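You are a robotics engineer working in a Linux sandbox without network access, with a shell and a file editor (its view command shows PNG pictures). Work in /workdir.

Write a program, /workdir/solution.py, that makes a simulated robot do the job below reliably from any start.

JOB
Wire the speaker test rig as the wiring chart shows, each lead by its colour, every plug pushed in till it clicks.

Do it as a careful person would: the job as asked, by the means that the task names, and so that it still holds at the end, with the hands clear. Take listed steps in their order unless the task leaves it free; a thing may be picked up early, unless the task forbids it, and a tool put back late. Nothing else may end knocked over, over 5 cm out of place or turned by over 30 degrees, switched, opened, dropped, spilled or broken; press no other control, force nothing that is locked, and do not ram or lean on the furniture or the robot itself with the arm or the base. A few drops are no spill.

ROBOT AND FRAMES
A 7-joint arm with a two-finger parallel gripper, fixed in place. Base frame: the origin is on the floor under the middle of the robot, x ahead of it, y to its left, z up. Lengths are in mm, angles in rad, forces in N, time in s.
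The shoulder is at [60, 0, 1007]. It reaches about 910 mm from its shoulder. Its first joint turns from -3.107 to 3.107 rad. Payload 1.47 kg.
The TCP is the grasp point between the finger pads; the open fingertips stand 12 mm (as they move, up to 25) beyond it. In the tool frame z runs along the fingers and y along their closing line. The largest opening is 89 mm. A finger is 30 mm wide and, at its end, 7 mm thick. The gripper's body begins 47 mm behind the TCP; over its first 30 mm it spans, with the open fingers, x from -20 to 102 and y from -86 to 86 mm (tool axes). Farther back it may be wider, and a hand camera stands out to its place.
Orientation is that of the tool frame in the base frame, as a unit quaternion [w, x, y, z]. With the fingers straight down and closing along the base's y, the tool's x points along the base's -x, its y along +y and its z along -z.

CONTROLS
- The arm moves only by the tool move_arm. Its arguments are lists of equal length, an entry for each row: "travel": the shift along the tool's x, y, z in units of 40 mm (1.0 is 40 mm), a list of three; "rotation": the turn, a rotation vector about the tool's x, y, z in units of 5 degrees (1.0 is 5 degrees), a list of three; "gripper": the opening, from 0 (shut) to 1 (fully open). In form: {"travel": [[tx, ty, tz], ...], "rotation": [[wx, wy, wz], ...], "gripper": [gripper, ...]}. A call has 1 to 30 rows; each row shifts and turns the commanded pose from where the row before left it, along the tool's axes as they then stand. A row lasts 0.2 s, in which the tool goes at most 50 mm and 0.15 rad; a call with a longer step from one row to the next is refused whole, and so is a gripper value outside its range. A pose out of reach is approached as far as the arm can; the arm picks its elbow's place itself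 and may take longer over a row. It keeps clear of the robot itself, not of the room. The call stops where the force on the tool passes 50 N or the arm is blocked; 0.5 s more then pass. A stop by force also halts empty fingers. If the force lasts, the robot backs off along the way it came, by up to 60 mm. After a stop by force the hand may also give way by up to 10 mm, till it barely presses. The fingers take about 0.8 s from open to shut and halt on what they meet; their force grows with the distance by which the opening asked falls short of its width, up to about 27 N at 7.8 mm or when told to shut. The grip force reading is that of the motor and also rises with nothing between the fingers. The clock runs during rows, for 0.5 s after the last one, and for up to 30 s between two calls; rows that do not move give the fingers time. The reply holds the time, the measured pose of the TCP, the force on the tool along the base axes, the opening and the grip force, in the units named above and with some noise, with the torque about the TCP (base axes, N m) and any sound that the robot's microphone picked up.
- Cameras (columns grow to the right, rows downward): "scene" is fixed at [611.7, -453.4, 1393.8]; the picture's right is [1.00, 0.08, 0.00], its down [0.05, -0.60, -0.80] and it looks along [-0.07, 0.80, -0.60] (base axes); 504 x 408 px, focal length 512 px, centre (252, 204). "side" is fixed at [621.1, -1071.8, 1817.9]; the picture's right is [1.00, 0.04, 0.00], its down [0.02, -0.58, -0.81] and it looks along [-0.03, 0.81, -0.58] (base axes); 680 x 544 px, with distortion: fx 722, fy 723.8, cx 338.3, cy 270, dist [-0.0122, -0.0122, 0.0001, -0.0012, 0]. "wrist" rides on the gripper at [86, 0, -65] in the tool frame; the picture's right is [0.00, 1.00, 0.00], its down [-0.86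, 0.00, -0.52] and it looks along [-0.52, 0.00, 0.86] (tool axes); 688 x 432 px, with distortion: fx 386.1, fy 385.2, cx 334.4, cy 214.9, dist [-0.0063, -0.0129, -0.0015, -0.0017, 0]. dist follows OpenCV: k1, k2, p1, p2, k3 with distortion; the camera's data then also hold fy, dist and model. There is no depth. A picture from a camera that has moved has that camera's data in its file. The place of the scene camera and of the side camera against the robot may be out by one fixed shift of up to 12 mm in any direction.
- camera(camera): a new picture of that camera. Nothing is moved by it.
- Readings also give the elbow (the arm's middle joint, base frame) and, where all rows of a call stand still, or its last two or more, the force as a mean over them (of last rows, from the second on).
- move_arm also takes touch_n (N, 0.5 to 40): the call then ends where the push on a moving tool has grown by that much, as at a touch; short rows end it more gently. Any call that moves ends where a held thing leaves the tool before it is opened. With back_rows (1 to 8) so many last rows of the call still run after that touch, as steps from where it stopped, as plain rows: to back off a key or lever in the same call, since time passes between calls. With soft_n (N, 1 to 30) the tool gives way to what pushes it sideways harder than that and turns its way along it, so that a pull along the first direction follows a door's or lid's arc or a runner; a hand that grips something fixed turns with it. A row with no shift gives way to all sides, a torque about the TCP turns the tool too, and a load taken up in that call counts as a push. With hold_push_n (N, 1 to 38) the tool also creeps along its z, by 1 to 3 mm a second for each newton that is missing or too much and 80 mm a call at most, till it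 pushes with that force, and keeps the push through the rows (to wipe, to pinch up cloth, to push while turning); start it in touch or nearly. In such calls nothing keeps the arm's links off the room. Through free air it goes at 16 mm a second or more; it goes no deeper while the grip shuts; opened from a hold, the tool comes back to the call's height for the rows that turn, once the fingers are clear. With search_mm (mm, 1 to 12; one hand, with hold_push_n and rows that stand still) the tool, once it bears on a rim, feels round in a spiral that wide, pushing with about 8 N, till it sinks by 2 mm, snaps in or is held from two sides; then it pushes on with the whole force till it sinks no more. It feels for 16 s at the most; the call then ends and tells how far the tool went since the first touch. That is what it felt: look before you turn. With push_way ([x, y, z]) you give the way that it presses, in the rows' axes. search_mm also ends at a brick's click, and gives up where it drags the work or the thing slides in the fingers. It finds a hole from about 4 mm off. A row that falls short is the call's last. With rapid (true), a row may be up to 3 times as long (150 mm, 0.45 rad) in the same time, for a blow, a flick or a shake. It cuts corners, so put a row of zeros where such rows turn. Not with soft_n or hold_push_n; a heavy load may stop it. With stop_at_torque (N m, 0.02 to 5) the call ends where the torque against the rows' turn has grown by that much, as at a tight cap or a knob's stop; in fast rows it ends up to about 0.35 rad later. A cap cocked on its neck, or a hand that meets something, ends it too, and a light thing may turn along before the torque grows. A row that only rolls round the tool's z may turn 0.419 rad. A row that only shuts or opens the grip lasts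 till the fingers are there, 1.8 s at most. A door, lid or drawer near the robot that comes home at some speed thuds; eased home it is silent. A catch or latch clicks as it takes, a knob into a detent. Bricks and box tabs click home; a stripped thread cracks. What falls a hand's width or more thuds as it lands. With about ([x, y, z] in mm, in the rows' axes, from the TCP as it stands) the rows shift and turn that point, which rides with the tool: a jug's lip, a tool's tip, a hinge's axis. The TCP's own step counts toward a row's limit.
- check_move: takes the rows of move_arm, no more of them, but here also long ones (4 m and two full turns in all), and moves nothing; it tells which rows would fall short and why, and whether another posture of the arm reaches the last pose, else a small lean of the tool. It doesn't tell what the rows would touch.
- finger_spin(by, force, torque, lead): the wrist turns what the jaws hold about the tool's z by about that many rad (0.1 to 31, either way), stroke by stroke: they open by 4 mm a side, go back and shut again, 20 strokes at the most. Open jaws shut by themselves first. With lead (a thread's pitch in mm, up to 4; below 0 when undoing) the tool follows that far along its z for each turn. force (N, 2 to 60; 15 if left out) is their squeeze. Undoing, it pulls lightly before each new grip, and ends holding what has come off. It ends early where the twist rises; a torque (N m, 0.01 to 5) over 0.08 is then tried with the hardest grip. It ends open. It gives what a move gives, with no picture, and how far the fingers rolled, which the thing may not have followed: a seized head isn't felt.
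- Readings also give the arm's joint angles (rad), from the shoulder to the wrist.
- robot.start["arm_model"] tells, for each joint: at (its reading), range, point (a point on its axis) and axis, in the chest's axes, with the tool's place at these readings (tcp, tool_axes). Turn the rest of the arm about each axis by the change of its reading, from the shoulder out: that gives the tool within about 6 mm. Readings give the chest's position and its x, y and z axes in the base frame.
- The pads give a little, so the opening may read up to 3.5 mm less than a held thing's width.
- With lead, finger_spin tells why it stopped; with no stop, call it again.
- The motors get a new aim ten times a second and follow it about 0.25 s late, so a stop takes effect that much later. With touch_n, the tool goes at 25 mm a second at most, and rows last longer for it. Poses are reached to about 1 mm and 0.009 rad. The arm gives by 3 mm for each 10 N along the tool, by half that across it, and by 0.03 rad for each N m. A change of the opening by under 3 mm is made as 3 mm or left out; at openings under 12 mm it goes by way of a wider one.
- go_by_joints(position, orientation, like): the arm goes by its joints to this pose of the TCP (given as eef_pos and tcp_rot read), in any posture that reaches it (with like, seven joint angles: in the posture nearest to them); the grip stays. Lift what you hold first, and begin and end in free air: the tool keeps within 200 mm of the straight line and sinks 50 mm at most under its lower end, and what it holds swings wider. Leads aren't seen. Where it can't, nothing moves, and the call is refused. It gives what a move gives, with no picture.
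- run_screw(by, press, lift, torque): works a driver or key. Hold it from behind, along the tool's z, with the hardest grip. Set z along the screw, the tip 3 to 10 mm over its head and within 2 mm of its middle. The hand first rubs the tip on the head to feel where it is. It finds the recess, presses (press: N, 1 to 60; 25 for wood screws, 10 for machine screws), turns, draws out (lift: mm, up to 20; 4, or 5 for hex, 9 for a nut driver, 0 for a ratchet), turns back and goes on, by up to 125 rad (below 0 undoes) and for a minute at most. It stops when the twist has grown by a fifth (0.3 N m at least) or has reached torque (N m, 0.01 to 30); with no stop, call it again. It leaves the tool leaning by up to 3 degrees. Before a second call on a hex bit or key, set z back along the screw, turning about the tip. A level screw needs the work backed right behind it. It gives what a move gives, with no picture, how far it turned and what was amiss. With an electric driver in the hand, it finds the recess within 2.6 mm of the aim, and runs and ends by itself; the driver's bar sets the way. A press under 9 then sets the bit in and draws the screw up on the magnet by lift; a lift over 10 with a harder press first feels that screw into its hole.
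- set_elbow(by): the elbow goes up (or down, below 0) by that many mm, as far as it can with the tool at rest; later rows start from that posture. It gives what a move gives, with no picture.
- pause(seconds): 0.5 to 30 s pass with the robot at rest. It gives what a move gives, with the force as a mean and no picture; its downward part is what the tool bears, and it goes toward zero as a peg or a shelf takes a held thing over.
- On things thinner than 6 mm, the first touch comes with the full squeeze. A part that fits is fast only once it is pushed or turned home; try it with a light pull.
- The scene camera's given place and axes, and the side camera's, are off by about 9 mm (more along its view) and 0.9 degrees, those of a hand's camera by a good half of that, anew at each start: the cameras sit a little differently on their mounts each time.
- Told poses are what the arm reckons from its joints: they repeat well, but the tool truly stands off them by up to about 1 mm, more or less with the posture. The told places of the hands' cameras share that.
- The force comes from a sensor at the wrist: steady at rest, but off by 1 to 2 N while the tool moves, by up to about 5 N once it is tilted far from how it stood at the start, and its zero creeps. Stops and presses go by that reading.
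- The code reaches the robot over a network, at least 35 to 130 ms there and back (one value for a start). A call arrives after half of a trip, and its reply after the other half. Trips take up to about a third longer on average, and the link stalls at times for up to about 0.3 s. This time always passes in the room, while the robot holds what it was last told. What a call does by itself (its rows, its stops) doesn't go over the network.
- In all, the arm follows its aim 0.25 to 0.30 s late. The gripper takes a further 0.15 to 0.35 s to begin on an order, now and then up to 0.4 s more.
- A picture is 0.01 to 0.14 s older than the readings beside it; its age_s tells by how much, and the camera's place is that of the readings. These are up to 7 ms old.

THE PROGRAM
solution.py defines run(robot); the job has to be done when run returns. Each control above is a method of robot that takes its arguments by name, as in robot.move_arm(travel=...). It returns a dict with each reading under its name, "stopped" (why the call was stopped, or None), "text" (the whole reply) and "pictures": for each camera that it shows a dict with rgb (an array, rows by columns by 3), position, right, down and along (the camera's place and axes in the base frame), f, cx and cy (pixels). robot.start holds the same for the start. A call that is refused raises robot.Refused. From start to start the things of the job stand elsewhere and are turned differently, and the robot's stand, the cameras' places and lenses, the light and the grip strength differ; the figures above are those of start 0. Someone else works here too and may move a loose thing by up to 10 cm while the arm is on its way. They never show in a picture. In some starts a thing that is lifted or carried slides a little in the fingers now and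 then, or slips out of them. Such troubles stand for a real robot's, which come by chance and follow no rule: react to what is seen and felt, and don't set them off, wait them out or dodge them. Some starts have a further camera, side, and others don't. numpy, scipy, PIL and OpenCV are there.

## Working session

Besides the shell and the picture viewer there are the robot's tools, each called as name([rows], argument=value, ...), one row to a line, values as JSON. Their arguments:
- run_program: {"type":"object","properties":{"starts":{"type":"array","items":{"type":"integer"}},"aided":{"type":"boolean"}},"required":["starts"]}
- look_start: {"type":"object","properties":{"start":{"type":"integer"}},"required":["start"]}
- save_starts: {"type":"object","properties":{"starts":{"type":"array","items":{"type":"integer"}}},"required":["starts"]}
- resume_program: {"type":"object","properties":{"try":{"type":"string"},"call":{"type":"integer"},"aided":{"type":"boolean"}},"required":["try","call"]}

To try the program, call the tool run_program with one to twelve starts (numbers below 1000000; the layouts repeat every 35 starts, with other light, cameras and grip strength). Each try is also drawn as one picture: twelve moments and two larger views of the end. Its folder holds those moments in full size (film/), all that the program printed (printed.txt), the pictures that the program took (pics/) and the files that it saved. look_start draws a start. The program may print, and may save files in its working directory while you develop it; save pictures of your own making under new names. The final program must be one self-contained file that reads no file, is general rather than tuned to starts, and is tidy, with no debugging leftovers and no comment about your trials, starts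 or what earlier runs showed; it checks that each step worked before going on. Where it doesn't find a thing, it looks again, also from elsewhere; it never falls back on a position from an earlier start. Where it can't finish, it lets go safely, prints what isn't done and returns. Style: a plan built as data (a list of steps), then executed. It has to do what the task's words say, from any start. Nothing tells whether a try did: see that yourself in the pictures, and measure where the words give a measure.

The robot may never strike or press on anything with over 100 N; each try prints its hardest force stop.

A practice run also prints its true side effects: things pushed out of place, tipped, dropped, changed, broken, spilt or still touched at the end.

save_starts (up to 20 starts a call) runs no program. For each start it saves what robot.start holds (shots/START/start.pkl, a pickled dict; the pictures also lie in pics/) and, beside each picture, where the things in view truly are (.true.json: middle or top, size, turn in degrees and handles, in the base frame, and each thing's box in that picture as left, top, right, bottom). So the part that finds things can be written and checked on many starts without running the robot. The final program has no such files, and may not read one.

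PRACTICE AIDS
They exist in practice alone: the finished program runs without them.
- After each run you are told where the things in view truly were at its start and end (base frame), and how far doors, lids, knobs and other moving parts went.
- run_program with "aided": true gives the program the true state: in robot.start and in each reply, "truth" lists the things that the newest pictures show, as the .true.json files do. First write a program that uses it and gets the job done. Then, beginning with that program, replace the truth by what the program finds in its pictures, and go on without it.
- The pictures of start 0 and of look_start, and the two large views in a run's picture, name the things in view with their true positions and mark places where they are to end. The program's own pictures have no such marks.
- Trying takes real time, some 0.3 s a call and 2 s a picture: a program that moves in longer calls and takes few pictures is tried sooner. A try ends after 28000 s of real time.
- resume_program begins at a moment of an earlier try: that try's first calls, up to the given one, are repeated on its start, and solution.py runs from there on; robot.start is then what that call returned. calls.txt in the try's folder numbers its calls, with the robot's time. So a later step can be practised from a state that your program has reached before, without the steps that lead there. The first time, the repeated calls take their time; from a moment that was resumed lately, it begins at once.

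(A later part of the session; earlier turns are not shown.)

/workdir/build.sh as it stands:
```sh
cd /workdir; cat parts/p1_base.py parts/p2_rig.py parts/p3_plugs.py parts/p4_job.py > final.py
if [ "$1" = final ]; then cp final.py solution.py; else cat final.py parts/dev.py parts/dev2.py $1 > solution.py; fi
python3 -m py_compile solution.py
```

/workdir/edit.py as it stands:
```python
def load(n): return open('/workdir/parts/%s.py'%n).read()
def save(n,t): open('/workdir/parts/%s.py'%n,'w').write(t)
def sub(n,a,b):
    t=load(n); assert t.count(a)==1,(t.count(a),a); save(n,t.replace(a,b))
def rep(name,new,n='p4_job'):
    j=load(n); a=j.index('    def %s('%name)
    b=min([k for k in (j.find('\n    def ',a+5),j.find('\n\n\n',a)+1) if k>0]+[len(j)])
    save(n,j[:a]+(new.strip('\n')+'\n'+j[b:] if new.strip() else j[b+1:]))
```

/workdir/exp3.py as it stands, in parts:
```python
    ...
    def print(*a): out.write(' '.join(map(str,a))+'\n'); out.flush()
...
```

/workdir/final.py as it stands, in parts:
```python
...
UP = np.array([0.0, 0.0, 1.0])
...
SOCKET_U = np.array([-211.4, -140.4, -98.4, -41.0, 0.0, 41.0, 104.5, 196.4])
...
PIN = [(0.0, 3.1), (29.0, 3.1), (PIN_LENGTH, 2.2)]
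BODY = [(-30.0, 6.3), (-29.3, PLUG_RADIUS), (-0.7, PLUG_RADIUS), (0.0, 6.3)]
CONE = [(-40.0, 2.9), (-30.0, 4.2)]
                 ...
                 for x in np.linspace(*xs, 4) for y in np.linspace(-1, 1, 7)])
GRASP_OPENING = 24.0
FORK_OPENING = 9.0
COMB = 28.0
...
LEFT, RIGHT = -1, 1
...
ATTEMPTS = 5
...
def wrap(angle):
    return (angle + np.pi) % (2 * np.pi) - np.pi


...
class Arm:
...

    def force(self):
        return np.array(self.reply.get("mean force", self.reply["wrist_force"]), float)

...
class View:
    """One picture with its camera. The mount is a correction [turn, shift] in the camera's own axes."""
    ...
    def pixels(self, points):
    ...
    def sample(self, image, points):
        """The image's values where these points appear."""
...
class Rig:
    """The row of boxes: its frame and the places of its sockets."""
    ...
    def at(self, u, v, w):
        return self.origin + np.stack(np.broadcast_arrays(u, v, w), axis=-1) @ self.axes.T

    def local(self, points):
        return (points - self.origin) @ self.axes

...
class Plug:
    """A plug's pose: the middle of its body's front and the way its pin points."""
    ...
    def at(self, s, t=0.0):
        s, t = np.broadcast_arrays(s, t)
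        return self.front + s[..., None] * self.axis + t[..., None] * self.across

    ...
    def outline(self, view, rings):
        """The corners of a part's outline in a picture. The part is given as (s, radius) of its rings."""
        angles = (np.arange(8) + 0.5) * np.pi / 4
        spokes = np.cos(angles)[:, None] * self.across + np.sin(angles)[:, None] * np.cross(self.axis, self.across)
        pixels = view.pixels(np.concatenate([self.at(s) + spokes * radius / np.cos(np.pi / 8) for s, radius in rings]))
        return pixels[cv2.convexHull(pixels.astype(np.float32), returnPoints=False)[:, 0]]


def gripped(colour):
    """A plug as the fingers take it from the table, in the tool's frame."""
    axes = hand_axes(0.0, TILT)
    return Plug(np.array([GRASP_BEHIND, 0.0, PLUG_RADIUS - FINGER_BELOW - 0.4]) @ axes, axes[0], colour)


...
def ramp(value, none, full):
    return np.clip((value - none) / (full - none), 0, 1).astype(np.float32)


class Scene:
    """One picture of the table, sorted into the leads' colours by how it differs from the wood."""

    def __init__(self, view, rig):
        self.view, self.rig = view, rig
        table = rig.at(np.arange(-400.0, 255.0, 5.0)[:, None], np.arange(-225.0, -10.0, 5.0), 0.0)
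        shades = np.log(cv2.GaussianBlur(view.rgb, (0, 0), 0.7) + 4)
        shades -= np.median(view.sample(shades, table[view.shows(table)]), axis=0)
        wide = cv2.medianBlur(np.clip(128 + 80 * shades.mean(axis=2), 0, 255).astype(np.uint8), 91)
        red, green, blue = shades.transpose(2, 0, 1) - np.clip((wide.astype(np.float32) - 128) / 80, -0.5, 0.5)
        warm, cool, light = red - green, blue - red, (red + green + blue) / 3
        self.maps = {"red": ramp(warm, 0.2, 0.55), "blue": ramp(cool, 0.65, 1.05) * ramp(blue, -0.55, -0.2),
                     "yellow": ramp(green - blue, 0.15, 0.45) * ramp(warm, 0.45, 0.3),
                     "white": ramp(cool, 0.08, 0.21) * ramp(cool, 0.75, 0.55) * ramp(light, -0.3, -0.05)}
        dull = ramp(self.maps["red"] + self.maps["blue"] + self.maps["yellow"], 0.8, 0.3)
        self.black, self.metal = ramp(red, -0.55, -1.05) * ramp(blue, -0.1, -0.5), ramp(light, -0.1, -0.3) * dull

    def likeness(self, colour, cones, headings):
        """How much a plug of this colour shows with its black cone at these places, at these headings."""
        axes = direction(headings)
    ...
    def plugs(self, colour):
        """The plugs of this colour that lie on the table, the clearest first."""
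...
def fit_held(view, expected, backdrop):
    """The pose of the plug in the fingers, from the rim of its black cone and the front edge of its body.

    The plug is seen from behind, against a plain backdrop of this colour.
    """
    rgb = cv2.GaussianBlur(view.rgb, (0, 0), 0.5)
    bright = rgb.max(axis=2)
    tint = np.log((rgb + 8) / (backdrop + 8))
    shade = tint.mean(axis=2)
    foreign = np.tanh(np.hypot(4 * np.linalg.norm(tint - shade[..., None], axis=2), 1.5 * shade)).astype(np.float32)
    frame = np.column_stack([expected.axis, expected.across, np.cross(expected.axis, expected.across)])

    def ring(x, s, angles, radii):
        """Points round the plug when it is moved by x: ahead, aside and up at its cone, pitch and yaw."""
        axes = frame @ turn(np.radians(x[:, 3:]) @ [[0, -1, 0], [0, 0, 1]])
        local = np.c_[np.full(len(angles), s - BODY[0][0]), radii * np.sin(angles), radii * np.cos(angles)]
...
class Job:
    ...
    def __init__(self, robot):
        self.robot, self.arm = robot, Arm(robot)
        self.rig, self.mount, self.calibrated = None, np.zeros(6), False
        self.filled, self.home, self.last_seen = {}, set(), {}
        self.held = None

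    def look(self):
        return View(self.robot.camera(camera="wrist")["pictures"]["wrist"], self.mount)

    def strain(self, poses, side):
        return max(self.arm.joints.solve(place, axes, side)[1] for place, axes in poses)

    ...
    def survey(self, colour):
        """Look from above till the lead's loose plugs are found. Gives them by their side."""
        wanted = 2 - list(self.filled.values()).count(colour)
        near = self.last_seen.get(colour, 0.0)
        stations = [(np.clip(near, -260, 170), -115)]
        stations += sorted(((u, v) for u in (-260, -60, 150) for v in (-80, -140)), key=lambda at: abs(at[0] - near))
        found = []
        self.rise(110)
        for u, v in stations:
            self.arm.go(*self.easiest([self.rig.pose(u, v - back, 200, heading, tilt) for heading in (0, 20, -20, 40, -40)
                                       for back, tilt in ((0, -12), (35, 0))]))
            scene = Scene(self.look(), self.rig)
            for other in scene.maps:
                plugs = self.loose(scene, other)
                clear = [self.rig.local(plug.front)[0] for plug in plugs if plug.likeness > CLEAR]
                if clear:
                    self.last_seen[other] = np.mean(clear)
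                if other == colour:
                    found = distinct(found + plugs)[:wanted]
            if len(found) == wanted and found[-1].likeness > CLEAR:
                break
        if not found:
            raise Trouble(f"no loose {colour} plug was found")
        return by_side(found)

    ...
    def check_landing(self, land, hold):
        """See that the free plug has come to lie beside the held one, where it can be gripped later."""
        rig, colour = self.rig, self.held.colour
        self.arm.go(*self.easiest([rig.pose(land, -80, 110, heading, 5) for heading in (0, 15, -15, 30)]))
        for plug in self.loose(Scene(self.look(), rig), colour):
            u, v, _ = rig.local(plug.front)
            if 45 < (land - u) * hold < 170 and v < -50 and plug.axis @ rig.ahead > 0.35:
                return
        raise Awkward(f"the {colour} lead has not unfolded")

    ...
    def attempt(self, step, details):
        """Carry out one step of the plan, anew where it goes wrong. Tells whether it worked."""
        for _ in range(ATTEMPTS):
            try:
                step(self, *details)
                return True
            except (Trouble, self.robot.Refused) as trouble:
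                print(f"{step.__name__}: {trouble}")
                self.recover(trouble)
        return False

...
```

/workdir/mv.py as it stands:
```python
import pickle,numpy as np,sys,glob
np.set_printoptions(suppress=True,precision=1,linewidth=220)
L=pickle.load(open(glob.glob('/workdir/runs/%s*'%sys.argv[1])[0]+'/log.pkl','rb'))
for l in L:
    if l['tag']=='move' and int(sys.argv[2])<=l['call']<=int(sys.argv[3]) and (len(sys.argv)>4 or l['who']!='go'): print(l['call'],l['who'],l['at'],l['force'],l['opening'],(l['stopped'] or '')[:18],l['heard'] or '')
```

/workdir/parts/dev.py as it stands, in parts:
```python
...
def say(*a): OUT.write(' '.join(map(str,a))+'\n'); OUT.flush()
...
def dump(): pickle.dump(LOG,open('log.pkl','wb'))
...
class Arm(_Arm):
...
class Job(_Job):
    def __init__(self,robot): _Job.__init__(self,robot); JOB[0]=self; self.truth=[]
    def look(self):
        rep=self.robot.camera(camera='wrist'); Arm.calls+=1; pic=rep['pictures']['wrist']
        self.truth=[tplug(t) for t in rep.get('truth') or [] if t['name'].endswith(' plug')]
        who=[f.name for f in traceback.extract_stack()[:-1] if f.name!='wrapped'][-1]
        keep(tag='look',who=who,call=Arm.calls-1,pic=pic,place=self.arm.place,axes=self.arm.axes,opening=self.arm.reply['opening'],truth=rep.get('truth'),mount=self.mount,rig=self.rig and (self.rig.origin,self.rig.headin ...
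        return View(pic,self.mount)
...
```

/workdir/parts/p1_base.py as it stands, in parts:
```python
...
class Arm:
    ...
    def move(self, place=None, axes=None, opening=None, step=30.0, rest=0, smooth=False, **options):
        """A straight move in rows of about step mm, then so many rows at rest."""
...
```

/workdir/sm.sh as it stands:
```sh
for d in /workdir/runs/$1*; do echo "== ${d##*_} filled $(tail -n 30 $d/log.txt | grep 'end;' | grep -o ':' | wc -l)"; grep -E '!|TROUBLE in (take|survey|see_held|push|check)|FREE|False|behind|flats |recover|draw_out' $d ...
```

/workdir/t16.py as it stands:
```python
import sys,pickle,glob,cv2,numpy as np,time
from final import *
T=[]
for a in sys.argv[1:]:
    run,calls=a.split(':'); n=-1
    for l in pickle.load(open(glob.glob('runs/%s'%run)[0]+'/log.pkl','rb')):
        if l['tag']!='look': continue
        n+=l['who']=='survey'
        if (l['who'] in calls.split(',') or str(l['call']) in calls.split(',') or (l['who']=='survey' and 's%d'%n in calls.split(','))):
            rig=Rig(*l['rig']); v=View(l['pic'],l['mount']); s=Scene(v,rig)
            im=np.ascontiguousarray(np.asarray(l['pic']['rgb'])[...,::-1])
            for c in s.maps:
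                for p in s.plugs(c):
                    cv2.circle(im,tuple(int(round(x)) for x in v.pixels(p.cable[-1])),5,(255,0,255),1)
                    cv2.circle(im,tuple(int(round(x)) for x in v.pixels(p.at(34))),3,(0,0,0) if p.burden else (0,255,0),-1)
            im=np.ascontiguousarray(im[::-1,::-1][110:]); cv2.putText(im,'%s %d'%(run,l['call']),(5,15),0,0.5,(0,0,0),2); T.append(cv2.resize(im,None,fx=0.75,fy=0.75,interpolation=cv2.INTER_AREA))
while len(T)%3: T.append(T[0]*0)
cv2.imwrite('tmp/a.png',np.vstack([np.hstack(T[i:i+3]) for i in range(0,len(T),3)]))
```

```bash
cd /workdir; cp -r parts parts_v4; sh sm.sh 025 170 16
```

```text
== start1054 filled 8
  found (-66,-51,7 h-10 p0)1.00 n28 FREE2 (-13,-63,7 h-12 p0)0.99 n28 | true
  found (-76,-89,7 h28 p0)0.97 n28 (17,-68,7 h6 p0)1.00 n28 FREE2 | true
== start1057 filled 8
  found (-51,-77,7 h-25 p0)1.00 n28 FREE2 (-2,-99,7 h-24 p0)1.00 n28 FREE2 | true
  found (169,-111,7 h22 p0)1.00 n16 (219,-91,7 h23 p0)0.99 n22 FREE2 | true
  found (-74,-94,7 h28 p0)0.99 n28 (17,-68,7 h7 p0)1.00 n28 FREE2 | true
  pushed False [-140.7  -25.4   52.4] gave [-0.5 -0.6] [21, 27, 18, 18, 20, 23, 26, 30, 34, 23]
push_from_behind call 362 t 566.8
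== start1080 filled 8
  found (-46,-61,7 h-19 p0)1.00 n28 (4,-78,7 h-19 p0)0.75 n15 FREE2 | true
== start1081 filled 8
  found (63,-79,7 h-19 p0)1.00 n28 FREE1 (114,-94,7 h-19 p0)0.99 n28 | true
  found (-78,-67,7 h-7 p0)1.00 n3 (20,-77,7 h-25 p0)0.82 n8 FREE2 | true
   ! enter call 396 [-139.7  -54.1   53.6] stopped in row 17: the force on the tool changed by as much   
   ! enter call 399 [-139.   -55.8   56.2] stopped in row 15: the force on the tool changed by as much   
   ! enter call 402 [-136.8  -55.5   55.9] stopped in row 15: the force on the tool changed by as much   
   ! enter call 406 [-136.9  -55.5   52.3] stopped in row 16: the force on the tool changed by as much   
   ! hop refused [280.2 348.7 839.5] [ 0.  -0.1  1.2  2.6 -1.   0.6 -2.6]
   ! hop refused [280.4 348.2 840.3] [ 0.6 -0.1  0.4  2.7 -0.8  0.3 -2.5]
   high   took at -79.1 -92.9  31.  13.7 27.6 side -1
== start1082 filled 8
  found (-55,-95,7 h5 p0)1.00 n28 (-1,-91,7 h6 p0)0.80 n28 FREE2 | true
  found (-196,-74,7 h-16 p0)1.00 n28 FREE2 (-145,-89,7 h-16 p0)1.00 n28 | true
== start1083 filled 8
  found (-169,-64,7 h-32 p0)1.00 n28 FREE2 (-124,-93,7 h-32 p0)1.00 n28 | true
== start1084 filled 8
== start1102 filled 8
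  found (44,-120,7 h18 p0)1.00 n16 (96,-103,7 h20 p0)1.00 n21 FREE2 | true
  TROUBLE in take the blue plug is out of reach
recover call 101 t 160.1
   ! enter call 296 [-40.5 -48.3  53.1] stopped in row 21: the force on the tool changed by as much   
   ! enter call 392 [-139.2  -47.8   53.3] stopped in row 20: the force on the tool changed by as much   
   high   took at  134.6 -122.5   32.  14.1 27.5 side 1
== start1106 filled 8
  found (52,-85,7 h21 p0)1.00 n28 (102,-67,7 h22 p0)1.00 n28 FREE2 | true
  pushed False [-40.7 -22.8  57.3] gave [-0.4 -0.6] [6, 10, 17, 22, 24, 19, 19, 19, 19, 16]
push_from_behind call 266 t 395.3
== start1111 filled 8
   ! hop refused [431.5 300.6 889.3] [ 2.   0.1 -1.3  2.4  0.3  0.4  3. ]
  found (47,-68,7 h3 p0)0.99 n28 (102,-66,7 h3 p0)1.00 n28 FREE2 | true
  found (-59,-65,7 h18 p0)0.99 n28 (-3,-76,7 h-175 p0)0.89 n1 FREE2 | true
== start1112 filled 8
  found (33,-112,7 h-4 p0)0.99 n17 (86,-116,7 h-4 p0)0.97 n16 FREE2 | true
  found (-80,-58,7 h-15 p0)1.00 n28 FREE1 (-23,-62,7 h-15 p0)1.00 n28 | true
  TROUBLE in see_held the red plug is askew in the fingers
recover call 231 t 367.8
  TROUBLE in take the yellow plug is out of reach
recover call 299 t 474.7
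== start1113 filled 8
  found (-81,-58,7 h-16 p0)1.00 n28 FREE1 (-30,-76,7 h-16 p0)0.99 n28 FREE2 | true
  found (-78,-66,7 h-3 p0)1.00 n28 (31,-81,7 h-29 p0)1.00 n28 FREE2 | true
  pushed False [-140.7  -24.7   51.5] gave [ 0.  -0.5] [20, 26, 17, 18, 20, 22, 26, 30, 32, 26]
push_from_behind call 414 t 688.3
```

View /workdir/runs/025_start1112/film.png

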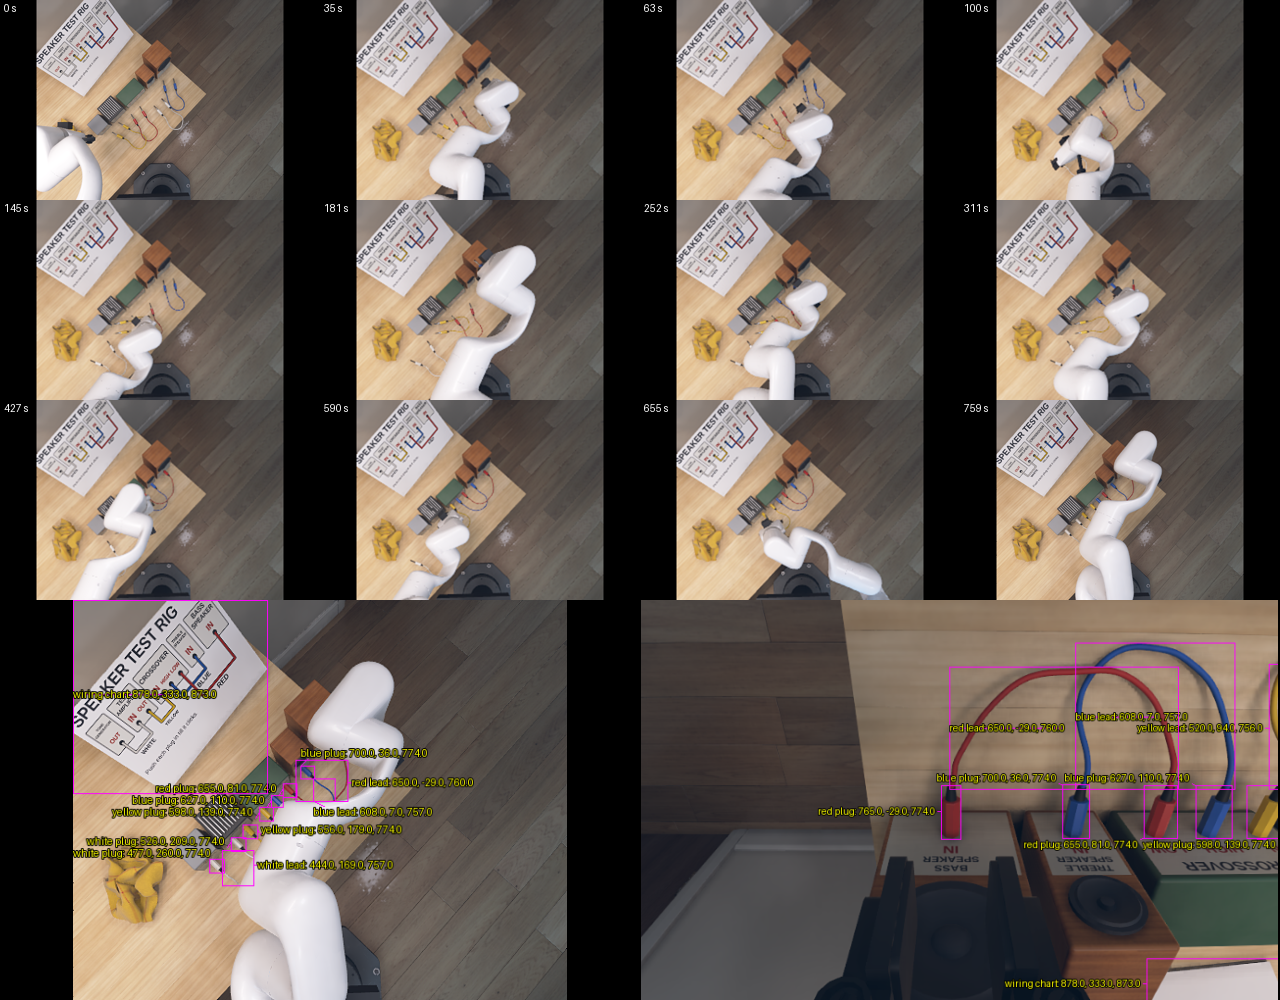

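```bash
cd /workdir && sed -n 1,14p runs/025_start1111/log.txt | cut -c1-170; echo; sed -n 1,22p runs/025_start1102/log.txt | cut -c1-170; echo; grep -n -A40 'plug_second red' runs/025_start1112/log.txt | head -36 | cut -c1-170; echo; grep -A22 'plug_first white' runs/025_start1081/log.txt | cut -c1-170
```

```text
   ! hop refused [431.5 300.6 889.3] [ 2.   0.1 -1.3  2.4  0.3  0.4  3. ]
calibrated [595.2 289.3 740.2] 44.8 [-0.8  0.2 -0.3  6.  -2.6 -1.9]
clear_away white 1 -295 call 35 t 39.1
  found (47,-68,7 h3 p0)0.99 n28 (102,-66,7 h3 p0)1.00 n28 FREE2 | true
move_lead -1 -295 call 38 t 42.5
  took at [ 46.6 -95.6  29.9] 14.0 28.2 side -1
  found (-342,-64,7 h-4 p0)0.92 n28 (-223,-97,7 h-37 p0)0.98 n28 | true
clear_away red -1 -30 call 75 t 110.4
  found (-58,-64,7 h17 p0)0.94 n28 (-7,-47,7 h16 p0)1.00 n28 | true
plug_first blue 4 -1 -30 call 77 t 112.5
  found (167,-74,7 h-81 p0)1.00 n28 (177,-130,7 h-81 p0)1.00 n28 | true
  took at [139.8 -80.1  30. ] 13.6 28.2 side -1
  landed (74,-107,7 h-48 p0)0.96
  held tip-nom [ 0.6  2.1 -3.6] p1 sock [-0.2  0.  -0.4]

calibrated [594.4 220.4 740.8] 45.1 [ 1.   0.4 -0.3  0.3  0.6  4. ]
clear_away white 1 -295 call 39 t 45.1
  found (44,-120,7 h18 p0)1.00 n16 (96,-103,7 h20 p0)1.00 n21 FREE2 | true
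move_lead -1 -295 call 42 t 49.0
  took at [  53.4 -145.9   29.7] 13.6 27.8 side 1
  found (-358,-68,7 h26 p0)0.94 n28 (-240,-40,7 h-9 p0)1.00 n28 | true
clear_away red -1 -30 call 72 t 104.9
  found (-66,-76,7 h-9 p0)1.00 n28 (-14,-84,7 h-9 p0)1.00 n28 | true
plug_first blue 4 -1 -30 call 74 t 107.7
  found (152,-67,7 h-82 p0)0.96 n28 (161,-117,7 h-80 p0)0.98 n28 | true
  TROUBLE in take the blue plug is out of reach
  found (152,-67,7 h-82 p0)0.98 n28 (161,-117,7 h-79 p0)0.97 n28 | true
move_lead 1 80 call 79 t 114.1
  took at [ 134.6 -122.5   32. ] 14.1 27.5 side 1
  TROUBLE in plug_first the blue plug is out of reach
recover call 101 t 160.1
plug_first blue 4 -1 -30 call 103 t 162.2
  found (27,-77,7 h26 p0)0.98 n28 (128,-65,7 h-0 p0)1.00 n28 | true
  took at [  39.  -100.1   30.1] 14.1 28.8 side 1
  landed (63,-79,7 h-25 p0)1.00
  held tip-nom [-0.9  0.4 -2.7] p0 sock [ 0.1 -0.   0.2]
  pushed True [  1.5 -26.8  56.8] gave [-0.   0.1] [3, 3, 6, 10, 13, 11, 11, 10]

29:plug_second red 7 call 214 t 346.3
30-  found (177,-79,7 h-50 p0)1.00 n28 (177,-79,7 h-50 p0)1.00 n28 | true
31-  took at [156.  -97.2  28.5] 13.9 28.4 side 1
32-  TROUBLE in see_held the red plug is askew in the fingers
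33-  TROUBLE in plug_second the red plug is askew in the fingers
34-recover call 231 t 367.8
35:plug_second red 7 call 235 t 374.4
36-  found (206,-70,7 h-41 p0)1.00 n28 (206,-70,7 h-41 p0)1.00 n28 | true
37-  took at [188.8 -91.1  28.7] 13.9 27.7 side 1
38-  held tip-nom [ 0.5  0.8 -2.5] p2 sock [0.2 0.  0.1]
39-  pushed True [195.8 -25.6  55.3] gave [-0.6  0. ] [7, 6, 8, 13, 17, 21, 24, 27, 16, 14]
40-plug_first yellow 3 1 -10 call 268 t 423.4
41-  found (-172,-59,7 h52 p0)0.98 n28 (-142,-22,7 h55 p0)0.98 n28 | true
42-  TROUBLE in take the yellow plug is out of reach
43-  found (-172,-59,7 h52 p0)1.00 n28 (-142,-22,7 h56 p0)0.96 n28 | true
44-move_lead -1 -120 call 275 t 430.4
45-  took at [-150.7  -75.1   28.6] 13.9 27.4 side 1
46-  TROUBLE in plug_first the yellow plug is out of reach
47-recover call 299 t 474.7
48-plug_first yellow 3 1 -10 call 301 t 476.8
49-  found (-183,-69,7 h23 p0)0.92 n28 (-76,-58,7 h-8 p0)1.00 n28 | true
50-  took at [-79.6 -84.3  28.5] 13.9 27.8 side 1
51-  landed (-88,-91,7 h14 p0)0.94
52-  held tip-nom [ 0.6  0.4 -1.4] p0 sock [ 0.   0.  -0.1]
53-  pushed True [-41.3 -25.7  55.5] gave [ 0.4 -0.7] [3, 4, 5, 10, 14, 12, 12, 12, 11]
54-plug_second yellow 2 call 344 t 549.5
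55-  found (-113,-74,7 h18 p0)0.92 n28 (-113,-74,7 h18 p0)0.92 n28 | true
56-  took at [-104.7  -97.7   29.6] 13.9 27.9 side 1
57-  held tip-nom [-0.1 -0.4 -6.4] p7 sock [-0.2 -0.  -0.1]
58-  pushed True [-99.1 -26.6  53.7] gave [-0.3 -0.2] [0, 4, 4, 7, 10, 10, 10, 12, 9]
59-plug_first white 1 1 -110 call 377 t 598.2
60-  found (-357,-69,7 h23 p0)0.95 n28 (-252,-65,7 h-10 p0)1.00 n28 | true
61-  took at [-255.6  -92.4   29.6] 13.9 28.2 side -1
62-  landed (-188,-84,7 h-7 p0)0.96
63-  held tip-nom [ 1.4  1.1 -1.8] p-0 sock [-0.2 -0.  -0.2]
64-  pushed True [-141.3  -25.8   55.1] gave [ 0.9 -0.5] [4, 7, 7, 16, 20, 17, 17, 17, 13]

plug_first white 1 1 -110 call 366 t 578.7
  found (-350,-100,7 h40 p0)1.00 n28 (-256,-65,7 h17 p0)0.93 n28 | true
  took at [-247.8  -90.1   29. ] 14.0 28.0 side -1
  landed (-214,-76,7 h36 p0)1.00
  held tip-nom [-1.5 -0.2 -5.2] p6 sock [-0.1 -0.  -0.2]
   ! enter call 396 [-139.7  -54.1   53.6] stopped in row 17: the force on the tool changed by as much   
   ! enter call 399 [-139.   -55.8   56.2] stopped in row 15: the force on the tool changed by as much   
   ! enter call 402 [-136.8  -55.5   55.9] stopped in row 15: the force on the tool changed by as much   
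   ! enter call 406 [-136.9  -55.5   52.3] stopped in row 16: the force on the tool changed by as much   
  pushed True [-140.1  -24.1   52.2] gave [0.  0.5] [9, 15, 11, 18, 23, 27, 19, 17, 17, 13]
plug_second white 0 call 425 t 679.6
  found (-227,-58,7 h29 p0)1.00 n28 (-227,-58,7 h29 p0)1.00 n28 | true
  took at [-212.9  -81.2   28.8] 13.7 27.6 side -1
   ! hop refused [280.2 348.7 839.5] [ 0.  -0.1  1.2  2.6 -1.   0.6 -2.6]
   ! hop refused [280.4 348.2 840.3] [ 0.6 -0.1  0.4  2.7 -0.8  0.3 -2.5]
  held tip-nom [-0.5  3.  -1.9] p-0 sock [0.  0.  0.2]
  held tip-nom [-0.5  2.1 -1.8] p-0 sock [-0. -0. -0.]
  pushed True [-211.4  -24.7   55. ] gave [-0.4 -1.1] [1, 4, 4, 8, 13, 18, 14, 14, 14, 11]
inspect 0 white -2.7
inspect 1 white -1.8
inspect 2 yellow -3.0
inspect 3 yellow -1.5
inspect 4 blue -1.8
```

```bash
cd /workdir && grep -B2 -A8 'h-175' runs/025_start1111/log.txt | cut -c1-170; cat looks.py; python3 t16.py 025_start1111:s0,s1,s2,s3,s4,s5 025_start1102:s0,s1,s3
```

```text
  pushed True [104.4 -27.2  55.7] gave [ 1.1 -0.2] [2, 3, 5, 8, 10, 10, 10, 8]
plug_first red 5 -1 70 call 157 t 244.0
  found (-59,-65,7 h18 p0)0.99 n28 (-3,-76,7 h-175 p0)0.89 n1 FREE2 | true
  took at [-49.9 -90.9  28.9] 14.0 27.9 side 1
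  landed (181,-85,7 h-42 p0)1.00
  held tip-nom [ 0.2 -0.  -2.1] p1 sock [ 0.  -0.  -0.1]
  pushed True [ 40.9 -26.   55.4] gave [-0.3  0.1] [6, 4, 9, 15, 20, 24, 13, 12, 12]
plug_second red 7 call 198 t 312.1
  found (176,-80,7 h-51 p0)1.00 n28 (176,-80,7 h-51 p0)1.00 n28 | true
  took at [155.2 -96.5  29.2] 14.0 27.8 side 1
  held tip-nom [ 1.   0.1 -2. ] p1 sock [ 0.2 -0.   0.1]
import sys,pickle,cv2,numpy as np,glob
run=glob.glob('runs/%s*'%sys.argv[1])[0]; L=[l for l in pickle.load(open(run+'/log.pkl','rb')) if l['tag']=='look']
sel=sys.argv[2:]
L=[l for l in L if l['who'] in sel or str(l['call']) in sel]
cols=3 if len(L)>4 else 2; sc=1 if len(L)<=4 else 0.75
T=[]
for l in L:
    i=np.ascontiguousarray(np.asarray(l['pic']['rgb'])[::-1,::-1,::-1]); i=cv2.resize(i,None,fx=sc,fy=sc,interpolation=cv2.INTER_AREA); cv2.putText(i,'%d %s'%(l['call'],l['who']),(5,20),0,0.6,(0,255,0),2); T.append(i)
while len(T)%cols: T.append(T[0]*0)
cv2.imwrite('tmp/a.png',np.vstack([np.hstack(T[i:i+cols]) for i in range(0,len(T),cols)]))
```

View /workdir/tmp/a.png

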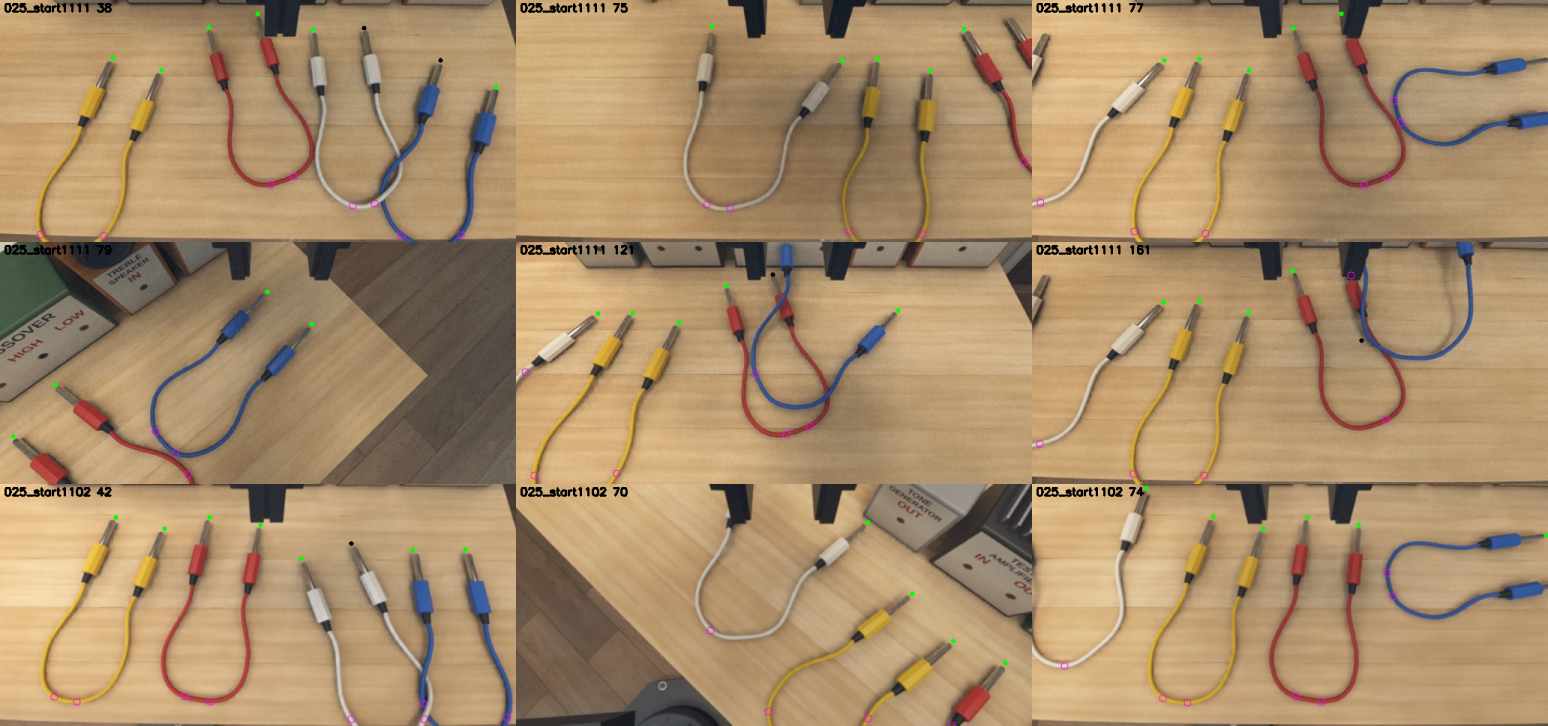

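```bash
cd /workdir && python3 - <<'EOF'
import pickle,cv2,numpy as np
T=[]
for run,lo,hi in(('1112',215,262),('1081',385,396),('1102',285,296),('1102',380,392)):
    for l in pickle.load(open('runs/025_start%s/log.pkl'%run,'rb')):
        if l['tag']=='look' and l['who']=='see_held' and lo<=l['call']<=hi:
            i=np.ascontiguousarray(np.asarray(l['pic']['rgb'])[::-1,::-1,::-1][:200,250:460]); i=cv2.resize(i,None,fx=1.5,fy=1.5); cv2.putText(i,'%s %d'%(run,l['call']),(5,20),0,0.6,(0,255,0),2); T.append(i)
cv2.imwrite('tmp/a.png',np.hstack(T))
EOF
python3 mv.py 025_start1112 215 236
```

```text
215 rise [ 40.9 -45.1 109.7] [-1.   1.   0.1] 23.6  
219 take [  40.9 -115.2  200.1] [-0.2  0.5 -0.4] 23.6  
223 feel [156.3 -96.9  34.4] [-0.8  1.3 -0.1] 23.6  
224 feel [156.  -97.2  28.4] [-0.8  1.3  0.1] 23.6 stopped in row 10: 
225 feel [156.  -97.2  28.4] [-1.   1.3  0.1] 23.6  
226 take [156.  -97.2  28.5] [-1.   1.4  0.1] 13.9  
227 rise [156.1 -97.  100.7] [-0.7  1.4 -0.5] 13.9  
230 line_up [196.3 -80.7  52.7] [-0.6  1.1 -0.5] 13.9  
232 lay_down [196.2 -95.3  44.6] [-0.7  1.1 -0.2] 13.9  
233 lay_down [196.8 -95.3  28.8] [-1.4  1.1  2. ] 13.9  
234 let_go [196.7 -96.   28.6] [-1.2  0.9  2.5] 23.6  
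235 let_go [195.7 -95.9  57.4] [-0.6  1.  -0.2] 23.6  
236 rise [195.9 -95.2 111. ] [-0.6  0.8 -0.1] 23.6  
```

View /workdir/tmp/a.png

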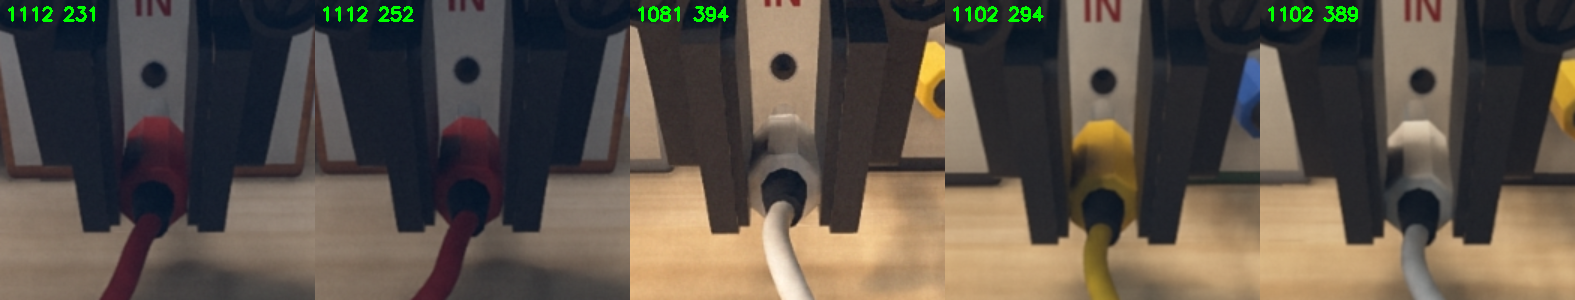

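```bash
cd /workdir && cat evh.py | head -40; cat > t18.py <<'EOF'
import sys,pickle,glob,numpy as np,cv2
from final import *
np.set_printoptions(suppress=True,precision=2,linewidth=200)
T=[]
for a in sys.argv[1:]:
    run,call=a.split(':')
    l=[l for l in pickle.load(open('runs/%s/log.pkl'%run,'rb')) if l['tag']=='look' and l['call']==int(call)][0]
    rig=Rig(*l['rig']); view=View(l['pic'],l['mount']); k=np.argmin(np.abs(SOCKET_U-rig.local(l['place'])[0]))
    angles = np.linspace(0, 2 * np.pi, 24)[:, None]
    face = view.sample(view.rgb, rig.sockets[k] + 6.5 * (np.cos(angles) * UP + np.sin(angles) * rig.right))
    g=gripped(l['held'][2]); e=Plug(l['place']+l['axes']@g.front,l['axes']@g.axis,g.colour)
    p=fit_held(view,e,np.median(face,axis=0))
    print(a,(p.at(-30)-e.at(-30))@rig.axes,np.degrees(np.arcsin(p.axis[2])-np.arcsin(e.axis[2])).round(1),round(p.likeness,2))
    im=np.ascontiguousarray(np.asarray(l['pic']['rgb'])[...,::-1]); im=np.clip(im*(200./np.percentile(im[250:,280:400],97)),0,255).astype(np.uint8); S=4
    im=cv2.resize(im,None,fx=S,fy=S,interpolation=cv2.INTER_CUBIC)
    for part in(BODY,CONE,PIN): cv2.polylines(im,[np.round((p.outline(view,part)+.5)*S-.5).astype(np.int32)],True,(0,255,0),1)
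    c=(view.pixels(e.at(-15))*S).astype(int); T.append(im[c[1]-200:c[1]+260,c[0]-150:c[0]+150][::-1,::-1])
cv2.imwrite('tmp/a.png',np.hstack(T))
EOF
python3 t18.py 025_start1112:231 025_start1112:252 025_start1081:394 025_start1102:294
```

```text
import sys,pickle,cv2,numpy as np,glob,time,os
exec(open('final.py').read())
np.set_printoptions(suppress=True,precision=1,linewidth=200)
def tplug(t):
    y,p=np.radians(t['yaw']+90),np.radians(t.get('tilt',90)); ax=direction(y)*np.sin(p)-UP*np.cos(p)
    return Plug(np.array(t['centre'])+5*ax,ax,t['name'].split()[0])
R=[];T=[]
for run in [r for a in sys.argv[1:] for r in sorted(glob.glob('runs/%s*'%a))]:
    if not os.path.exists(run+'/held.pkl'):
        pickle.dump([l for l in pickle.load(open(run+'/log.pkl','rb')) if l['tag']=='look' and l['who']=='see_held' and l['truth']],open(run+'/held.pkl','wb'))
    E=[]
    for l in pickle.load(open(run+'/held.pkl','rb')):
        v=View(l['pic'],l['mount']); c=l['held'][2]; rig=Rig(*l['rig'])
        H=hand_axes(0,TILT); f=np.array([GRASP_BEHIND,0,-21.8])@H; a=np.array([1.,0,0])@H
        nom=Plug(l['place']+l['axes']@f,l['axes']@a,c)
        t=min([tplug(t) for t in l['truth'] if t['name'].endswith(' plug')],key=lambda p:np.linalg.norm(p.front-nom.front))
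        k=np.argmin(np.linalg.norm(rig.sockets-nom.front,axis=1))
        ang=np.linspace(0,6.28,24)[:,None]; back=np.median(v.sample(v.rgb,rig.sockets[k]+6.5*(np.cos(ang)*UP+np.sin(ang)*rig.right)),axis=0)
        p=fit_held(v,nom,back)
        i=cv2.resize(np.asarray(l['pic']['rgb'])[:,:,::-1],None,fx=3,fy=3,interpolation=cv2.INTER_CUBIC)
        i=np.clip(255*(i/255.)**0.8,0,255).astype(np.uint8)
        for part in (BODY,CONE): cv2.polylines(i,[np.round((p.outline(v,part)+.5)*3-.5).astype(np.int32)],True,(0,255,0),1)
        x=int(v.pixels(nom.front)[0]); i=i[3*250:3*385,3*(x-30):3*(x+30)][::-1,::-1]
        E.append([run[5:],l['call'],c,p.likeness,np.r_[(p.at(30)-t.at(30))@rig.axes,np.degrees(p.axis[2]-t.axis[2])],i])
    if E:
        m=np.median([e[4] for e in E],axis=0)
        for e in E: e.append(e[4]-m)
    R+=E
for c in ('red','blue','yellow','white'):
    A=np.array([r[4] for r in R if r[2]==c]); B=np.array([r[6] for r in R if r[2]==c]); print(c,len(A),'mean',A.mean(0),'sd(in run)',B.std(0),'max',abs(B).max(0),'lik min %.2f'%min(r[3] for r in R if r[2]==c))
R.sort(key=lambda r:-np.abs(r[6]*[1,0.3,1,0.6]).max())
for r in R[:8]: print(r[0],r[1],r[2],'%.2f'%r[3],r[6])
cv2.imwrite('tmp/a.png',np.hstack([r[5] for r in R[:8]]))
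025_start1112:231 [-0.5   1.72  7.71] -18.2 0.13
025_start1112:252 [ 0.8   0.87 -0.5 ] -1.9 0.15
025_start1081:394 [-0.35  0.13  0.65] -5.6 0.26
025_start1102:294 [-0.69  2.76 -2.54] -0.0 0.41
```

View /workdir/tmp/a.png

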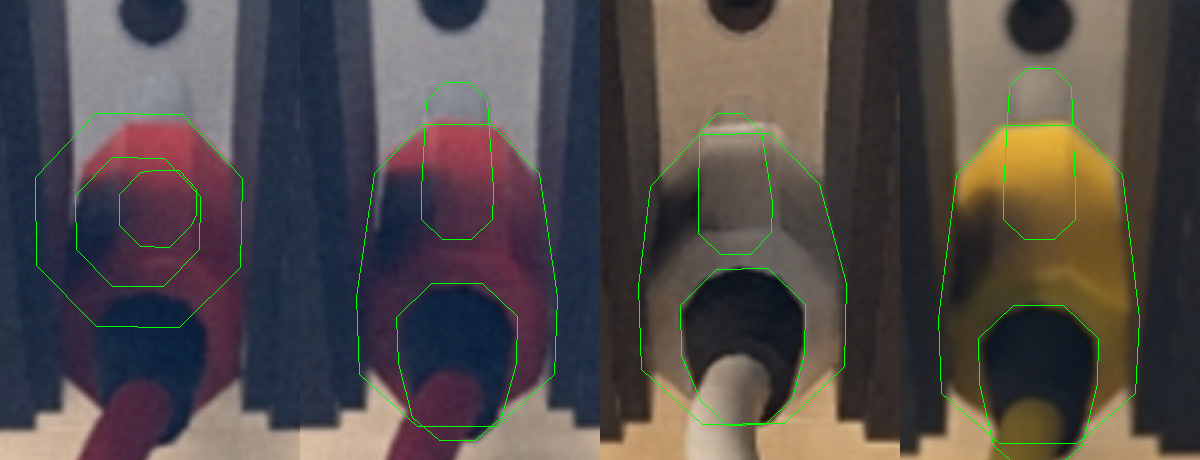

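```bash
cd /workdir && cat > t19.py <<'EOF'
import sys,pickle,glob,numpy as np,cv2,os
from multiprocessing import Pool
from final import *
np.set_printoptions(suppress=True,precision=2,linewidth=200)
def one(run):
    if not os.path.exists(run+'/held2.pkl'):
        pickle.dump([l for l in pickle.load(open(run+'/log.pkl','rb')) if l['tag']=='look' and l['who']=='see_held'],open(run+'/held2.pkl','wb'))
    R=[]
    for l in pickle.load(open(run+'/held2.pkl','rb')):
        rig=Rig(*l['rig']); view=View(l['pic'],l['mount']); k=np.argmin(np.abs(SOCKET_U-rig.local(l['place'])[0]))
        angles = np.linspace(0, 2 * np.pi, 24)[:, None]
        face = view.sample(view.rgb, rig.sockets[k] + 6.5 * (np.cos(angles) * UP + np.sin(angles) * rig.right))
        g=gripped(l['held'][2]); e=Plug(l['place']+l['axes']@g.front,l['axes']@g.axis,g.colour)
        p=fit_held(view,e,np.median(face,axis=0))
        R.append((run[5:]+':%d'%l['call'],g.colour,p.likeness,(p.at(30)-e.at(30))@rig.axes))
    return R
if __name__=='__main__':
    R=sum(Pool(4).map(one,sorted(glob.glob('runs/02[25]*')+glob.glob('runs/019*'))),[])
    pickle.dump(R,open(sys.argv[1],'wb'))
    for c in('red','blue','yellow','white'): print(c,np.percentile([r[2] for r in R if r[1]==c],[0,5,50]),sum(r[1]==c for r in R))
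    if len(sys.argv)>2:
        for a,b in zip(pickle.load(open(sys.argv[2],'rb')),R):
            if np.abs(a[3]-b[3])[[0,2]].max()>0.9: print(a[0],a[1],round(a[2],2),round(b[2],2),a[3],b[3])
EOF
nproc; python3 t19.py tmp/h0.pkl; python3 - <<'EOF'
from edit import *
sub('p3_plugs','    bright = rgb.max(axis=2)\n','    bright = np.ascontiguousarray(rgb[..., 2 if expected.colour == "blue" else 0])\n')
EOF
sh build.sh; python3 t19.py tmp/h1.pkl tmp/h0.pkl
```

```text
2
red [0.13 0.16 0.32] 63
blue [0.22 0.23 0.29] 68
yellow [0.17 0.29 0.38] 69
white [0.18 0.26 0.4 ] 90
red [0.33 0.34 0.38] 63
blue [0.22 0.23 0.29] 68
yellow [0.21 0.29 0.38] 69
white [0.18 0.27 0.44] 90
022_start1077:314 yellow 0.17 0.21 [ -0.1   -0.85 -13.23] [ -1.99  -1.33 -25.26]
025_start1112:231 red 0.13 0.41 [  1.56  -1.26 -11.09] [ 0.78  2.   -1.77]
```

```bash
cd /workdir && python3 t18.py 022_start1077:314 025_start1112:231; grep -n -B6 -A6 'askew' runs/022_start1077/log.txt | cut -c1-150 | head -30
```

```text
022_start1077:314 [-0.06  2.88 -3.14] -21.6 0.21
025_start1112:231 [ 0.25  2.01 -1.64] -0.1 0.41
34-  held tip-nom [-0.1  0.2 -1.8] p1 sock [ 0.2 -0.   0.1]
35-  pushed True [197.1 -26.6  55.7] gave [ 0.2 -0.1] [3, 4, 5, 9, 14, 13, 13, 13, 12]
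36-plug_in yellow -1 3 -10 call 288 t 454.0
37-  found (-179,-59,7 h45 p0)0.98 (-140,-24,7 h44 p0)0.95 | true
38-  took at [-119.9  -46.    30.6] 14.4 28.2 side 1 skew -16
39-  held tip-nom [ -0.1  -0.8 -13.2] p11 sock [ 0.1  0.  -0. ]
40:  TROUBLE in see_held the yellow plug is askew in the fingers
41:  TROUBLE in plug_in the yellow plug is askew in the fingers
42-recover call 316 t 500.8
43-plug_in yellow -1 3 -10 call 320 t 507.4
44-  found (-123,-72,7 h20 p0)1.00 (-37,-68,7 h23 p0)1.00 | true
45-  took at [-32.5 -89.1  29.3] 13.9 27.5 side 1 skew 0
46-  held tip-nom [-0.5 -1.7 -8.1] p12 sock [ 0.1 -0.  -0.1]
47-  held tip-nom [-0.4 -0.  -7.9] p12 sock [0.2 0.  0.1]
```

View /workdir/tmp/a.png

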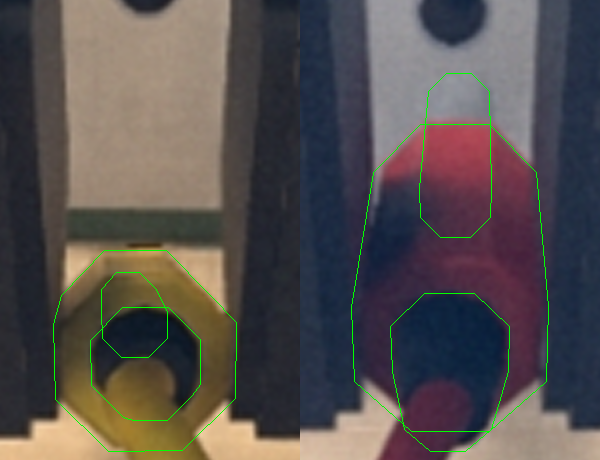

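```bash
cd /workdir && cat > e.py <<'EOF'
from edit import *
sub('p1_base','''GRASP_OPENING = 24.0
''','''FINGER = np.array([(x, y, z) for x in (-15, 15) for y, z in ((-2, 26), (11, 26), (-2, -10), (26, -10))], float)
GRASP_OPENING = 24.0
''')
sub('p1_base','''    def force(self):
''','''    def fingers(self):
        """The corners of each finger."""
        corners = FINGER + [0.0, self.reply["opening"] / 2, 0.0]
        return [self.place + corners * [1, side, 1] @ self.axes.T for side in (LEFT, RIGHT)]

    def force(self):
''')
sub('p3_plugs','''    def __init__(self, view, rig):
        self.view, self.rig = view, rig
''','''    def __init__(self, view, rig, fingers=()):
        self.view, self.rig = view, rig
''')
sub('p3_plugs',''' ramp(light, -0.1, -0.3) * dull
''',''' ramp(light, -0.1, -0.3) * dull
        for corners in fingers:
            cv2.fillConvexPoly(self.black, cv2.convexHull(np.round(view.pixels(corners)).astype(np.int32)), 0.0)
''')
t=load('p4_job').replace('Scene(self.look(), self.rig)','self.scene()').replace('Scene(self.look(), rig)','self.scene()'); save('p4_job',t)
sub('p4_job','''    def strain(self, poses, side):
''','''    def scene(self):
        return Scene(self.look(), self.rig, self.arm.fingers())

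    def strain(self, poses, side):
''')
sub('p4_job','''        self.held = None

    def look''','''        self.held, self.setbacks = None, 0

    def look''')
sub('p4_job','''        near = self.last_seen.get(colour, 0.0)
''','''        near = self.last_seen.get(colour, 0.0) + 45 * np.sin(2.0 * self.setbacks)
''')
sub('p4_job','''        for _ in range(ATTEMPTS):
''','''        for self.setbacks in range(ATTEMPTS):
''')
t=open('parts/dev.py').read().replace("if f.name!='wrapped'][-1]","if f.name not in('wrapped','scene')][-1]"); open('parts/dev.py','w').write(t)
EOF
python3 e.py && sh build.sh && cat > t20.py <<'EOF'
import pickle,numpy as np,cv2
from final import *
T=[]
L=[l for l in pickle.load(open('runs/025_start1111/log.pkl','rb')) if l['tag']=='look']
for l in L:
    if l['call'] in(38,161) or (l['who']=='check_landing' and len(T)==1):
        class A: place=l['place']; axes=l['axes']; reply={'opening':l['opening']}
        F=Arm.fingers(A); v=View(l['pic'],l['mount']); rig=Rig(*l['rig']); s=Scene(v,rig,F)
        print(l['call'],[(c,rig.local(p.front)[:2].round(),round(np.degrees(wrap(p.heading-rig.heading))),round(p.likeness,2)) for c in s.maps for p in s.plugs(c) if c=='red'])
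        im=np.ascontiguousarray(np.asarray(l['pic']['rgb'])[...,::-1])
        for f in F: cv2.polylines(im,[cv2.convexHull(np.round(v.pixels(f)).astype(np.int32))],True,(0,255,0),1)
        T.append(im[::-1,::-1][:260,180:520])
cv2.imwrite('tmp/a.png',np.hstack(T))
EOF
python3 t20.py
```

```text
38 [('red', array([-57., -65.]), 17, np.float32(0.98)), ('red', array([ -6., -48.]), 16, np.float32(0.85))]
99 [('red', array([ -8., -49.]), 18, np.float32(0.74))]
161 [('red', array([-59., -65.]), 18, np.float32(0.99)), ('red', array([ -6., -47.]), 10, np.float32(0.66))]
```

View /workdir/tmp/a.png

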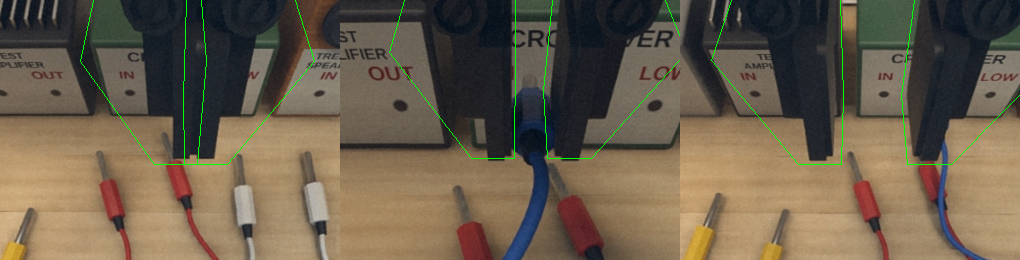

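```bash
cd /workdir && python3 - <<'EOF'
from edit import *
sub('p1_base','((-2, 26), (11, 26), (-2, -10), (26, -10))','((-1, 26), (8, 26), (-1, -10), (17, -10))')
EOF
cat > x_drop.py <<'EOF'

_ch=Job.check_hold
def ch(self):
    if not hasattr(self,'rng'):
        self.rng=np.random.default_rng(int(self.robot.start['pictures']['wrist']['rgb'].sum())); self.count=0; self.when=self.rng.integers(1,24)
    self.count+=1
    if self.count==self.when:
        say('  ! DROP',self.held.colour,'at',self.rig.local(self.arm.place),sys._getframe(1).f_code.co_name)
        self.arm.move(opening=22,rest=3); self.arm.move(opening=0,rest=3)
    _ch(self)
Job.check_hold=ch
EOF
sh build.sh x_drop.py
```

```text
(no output)
```

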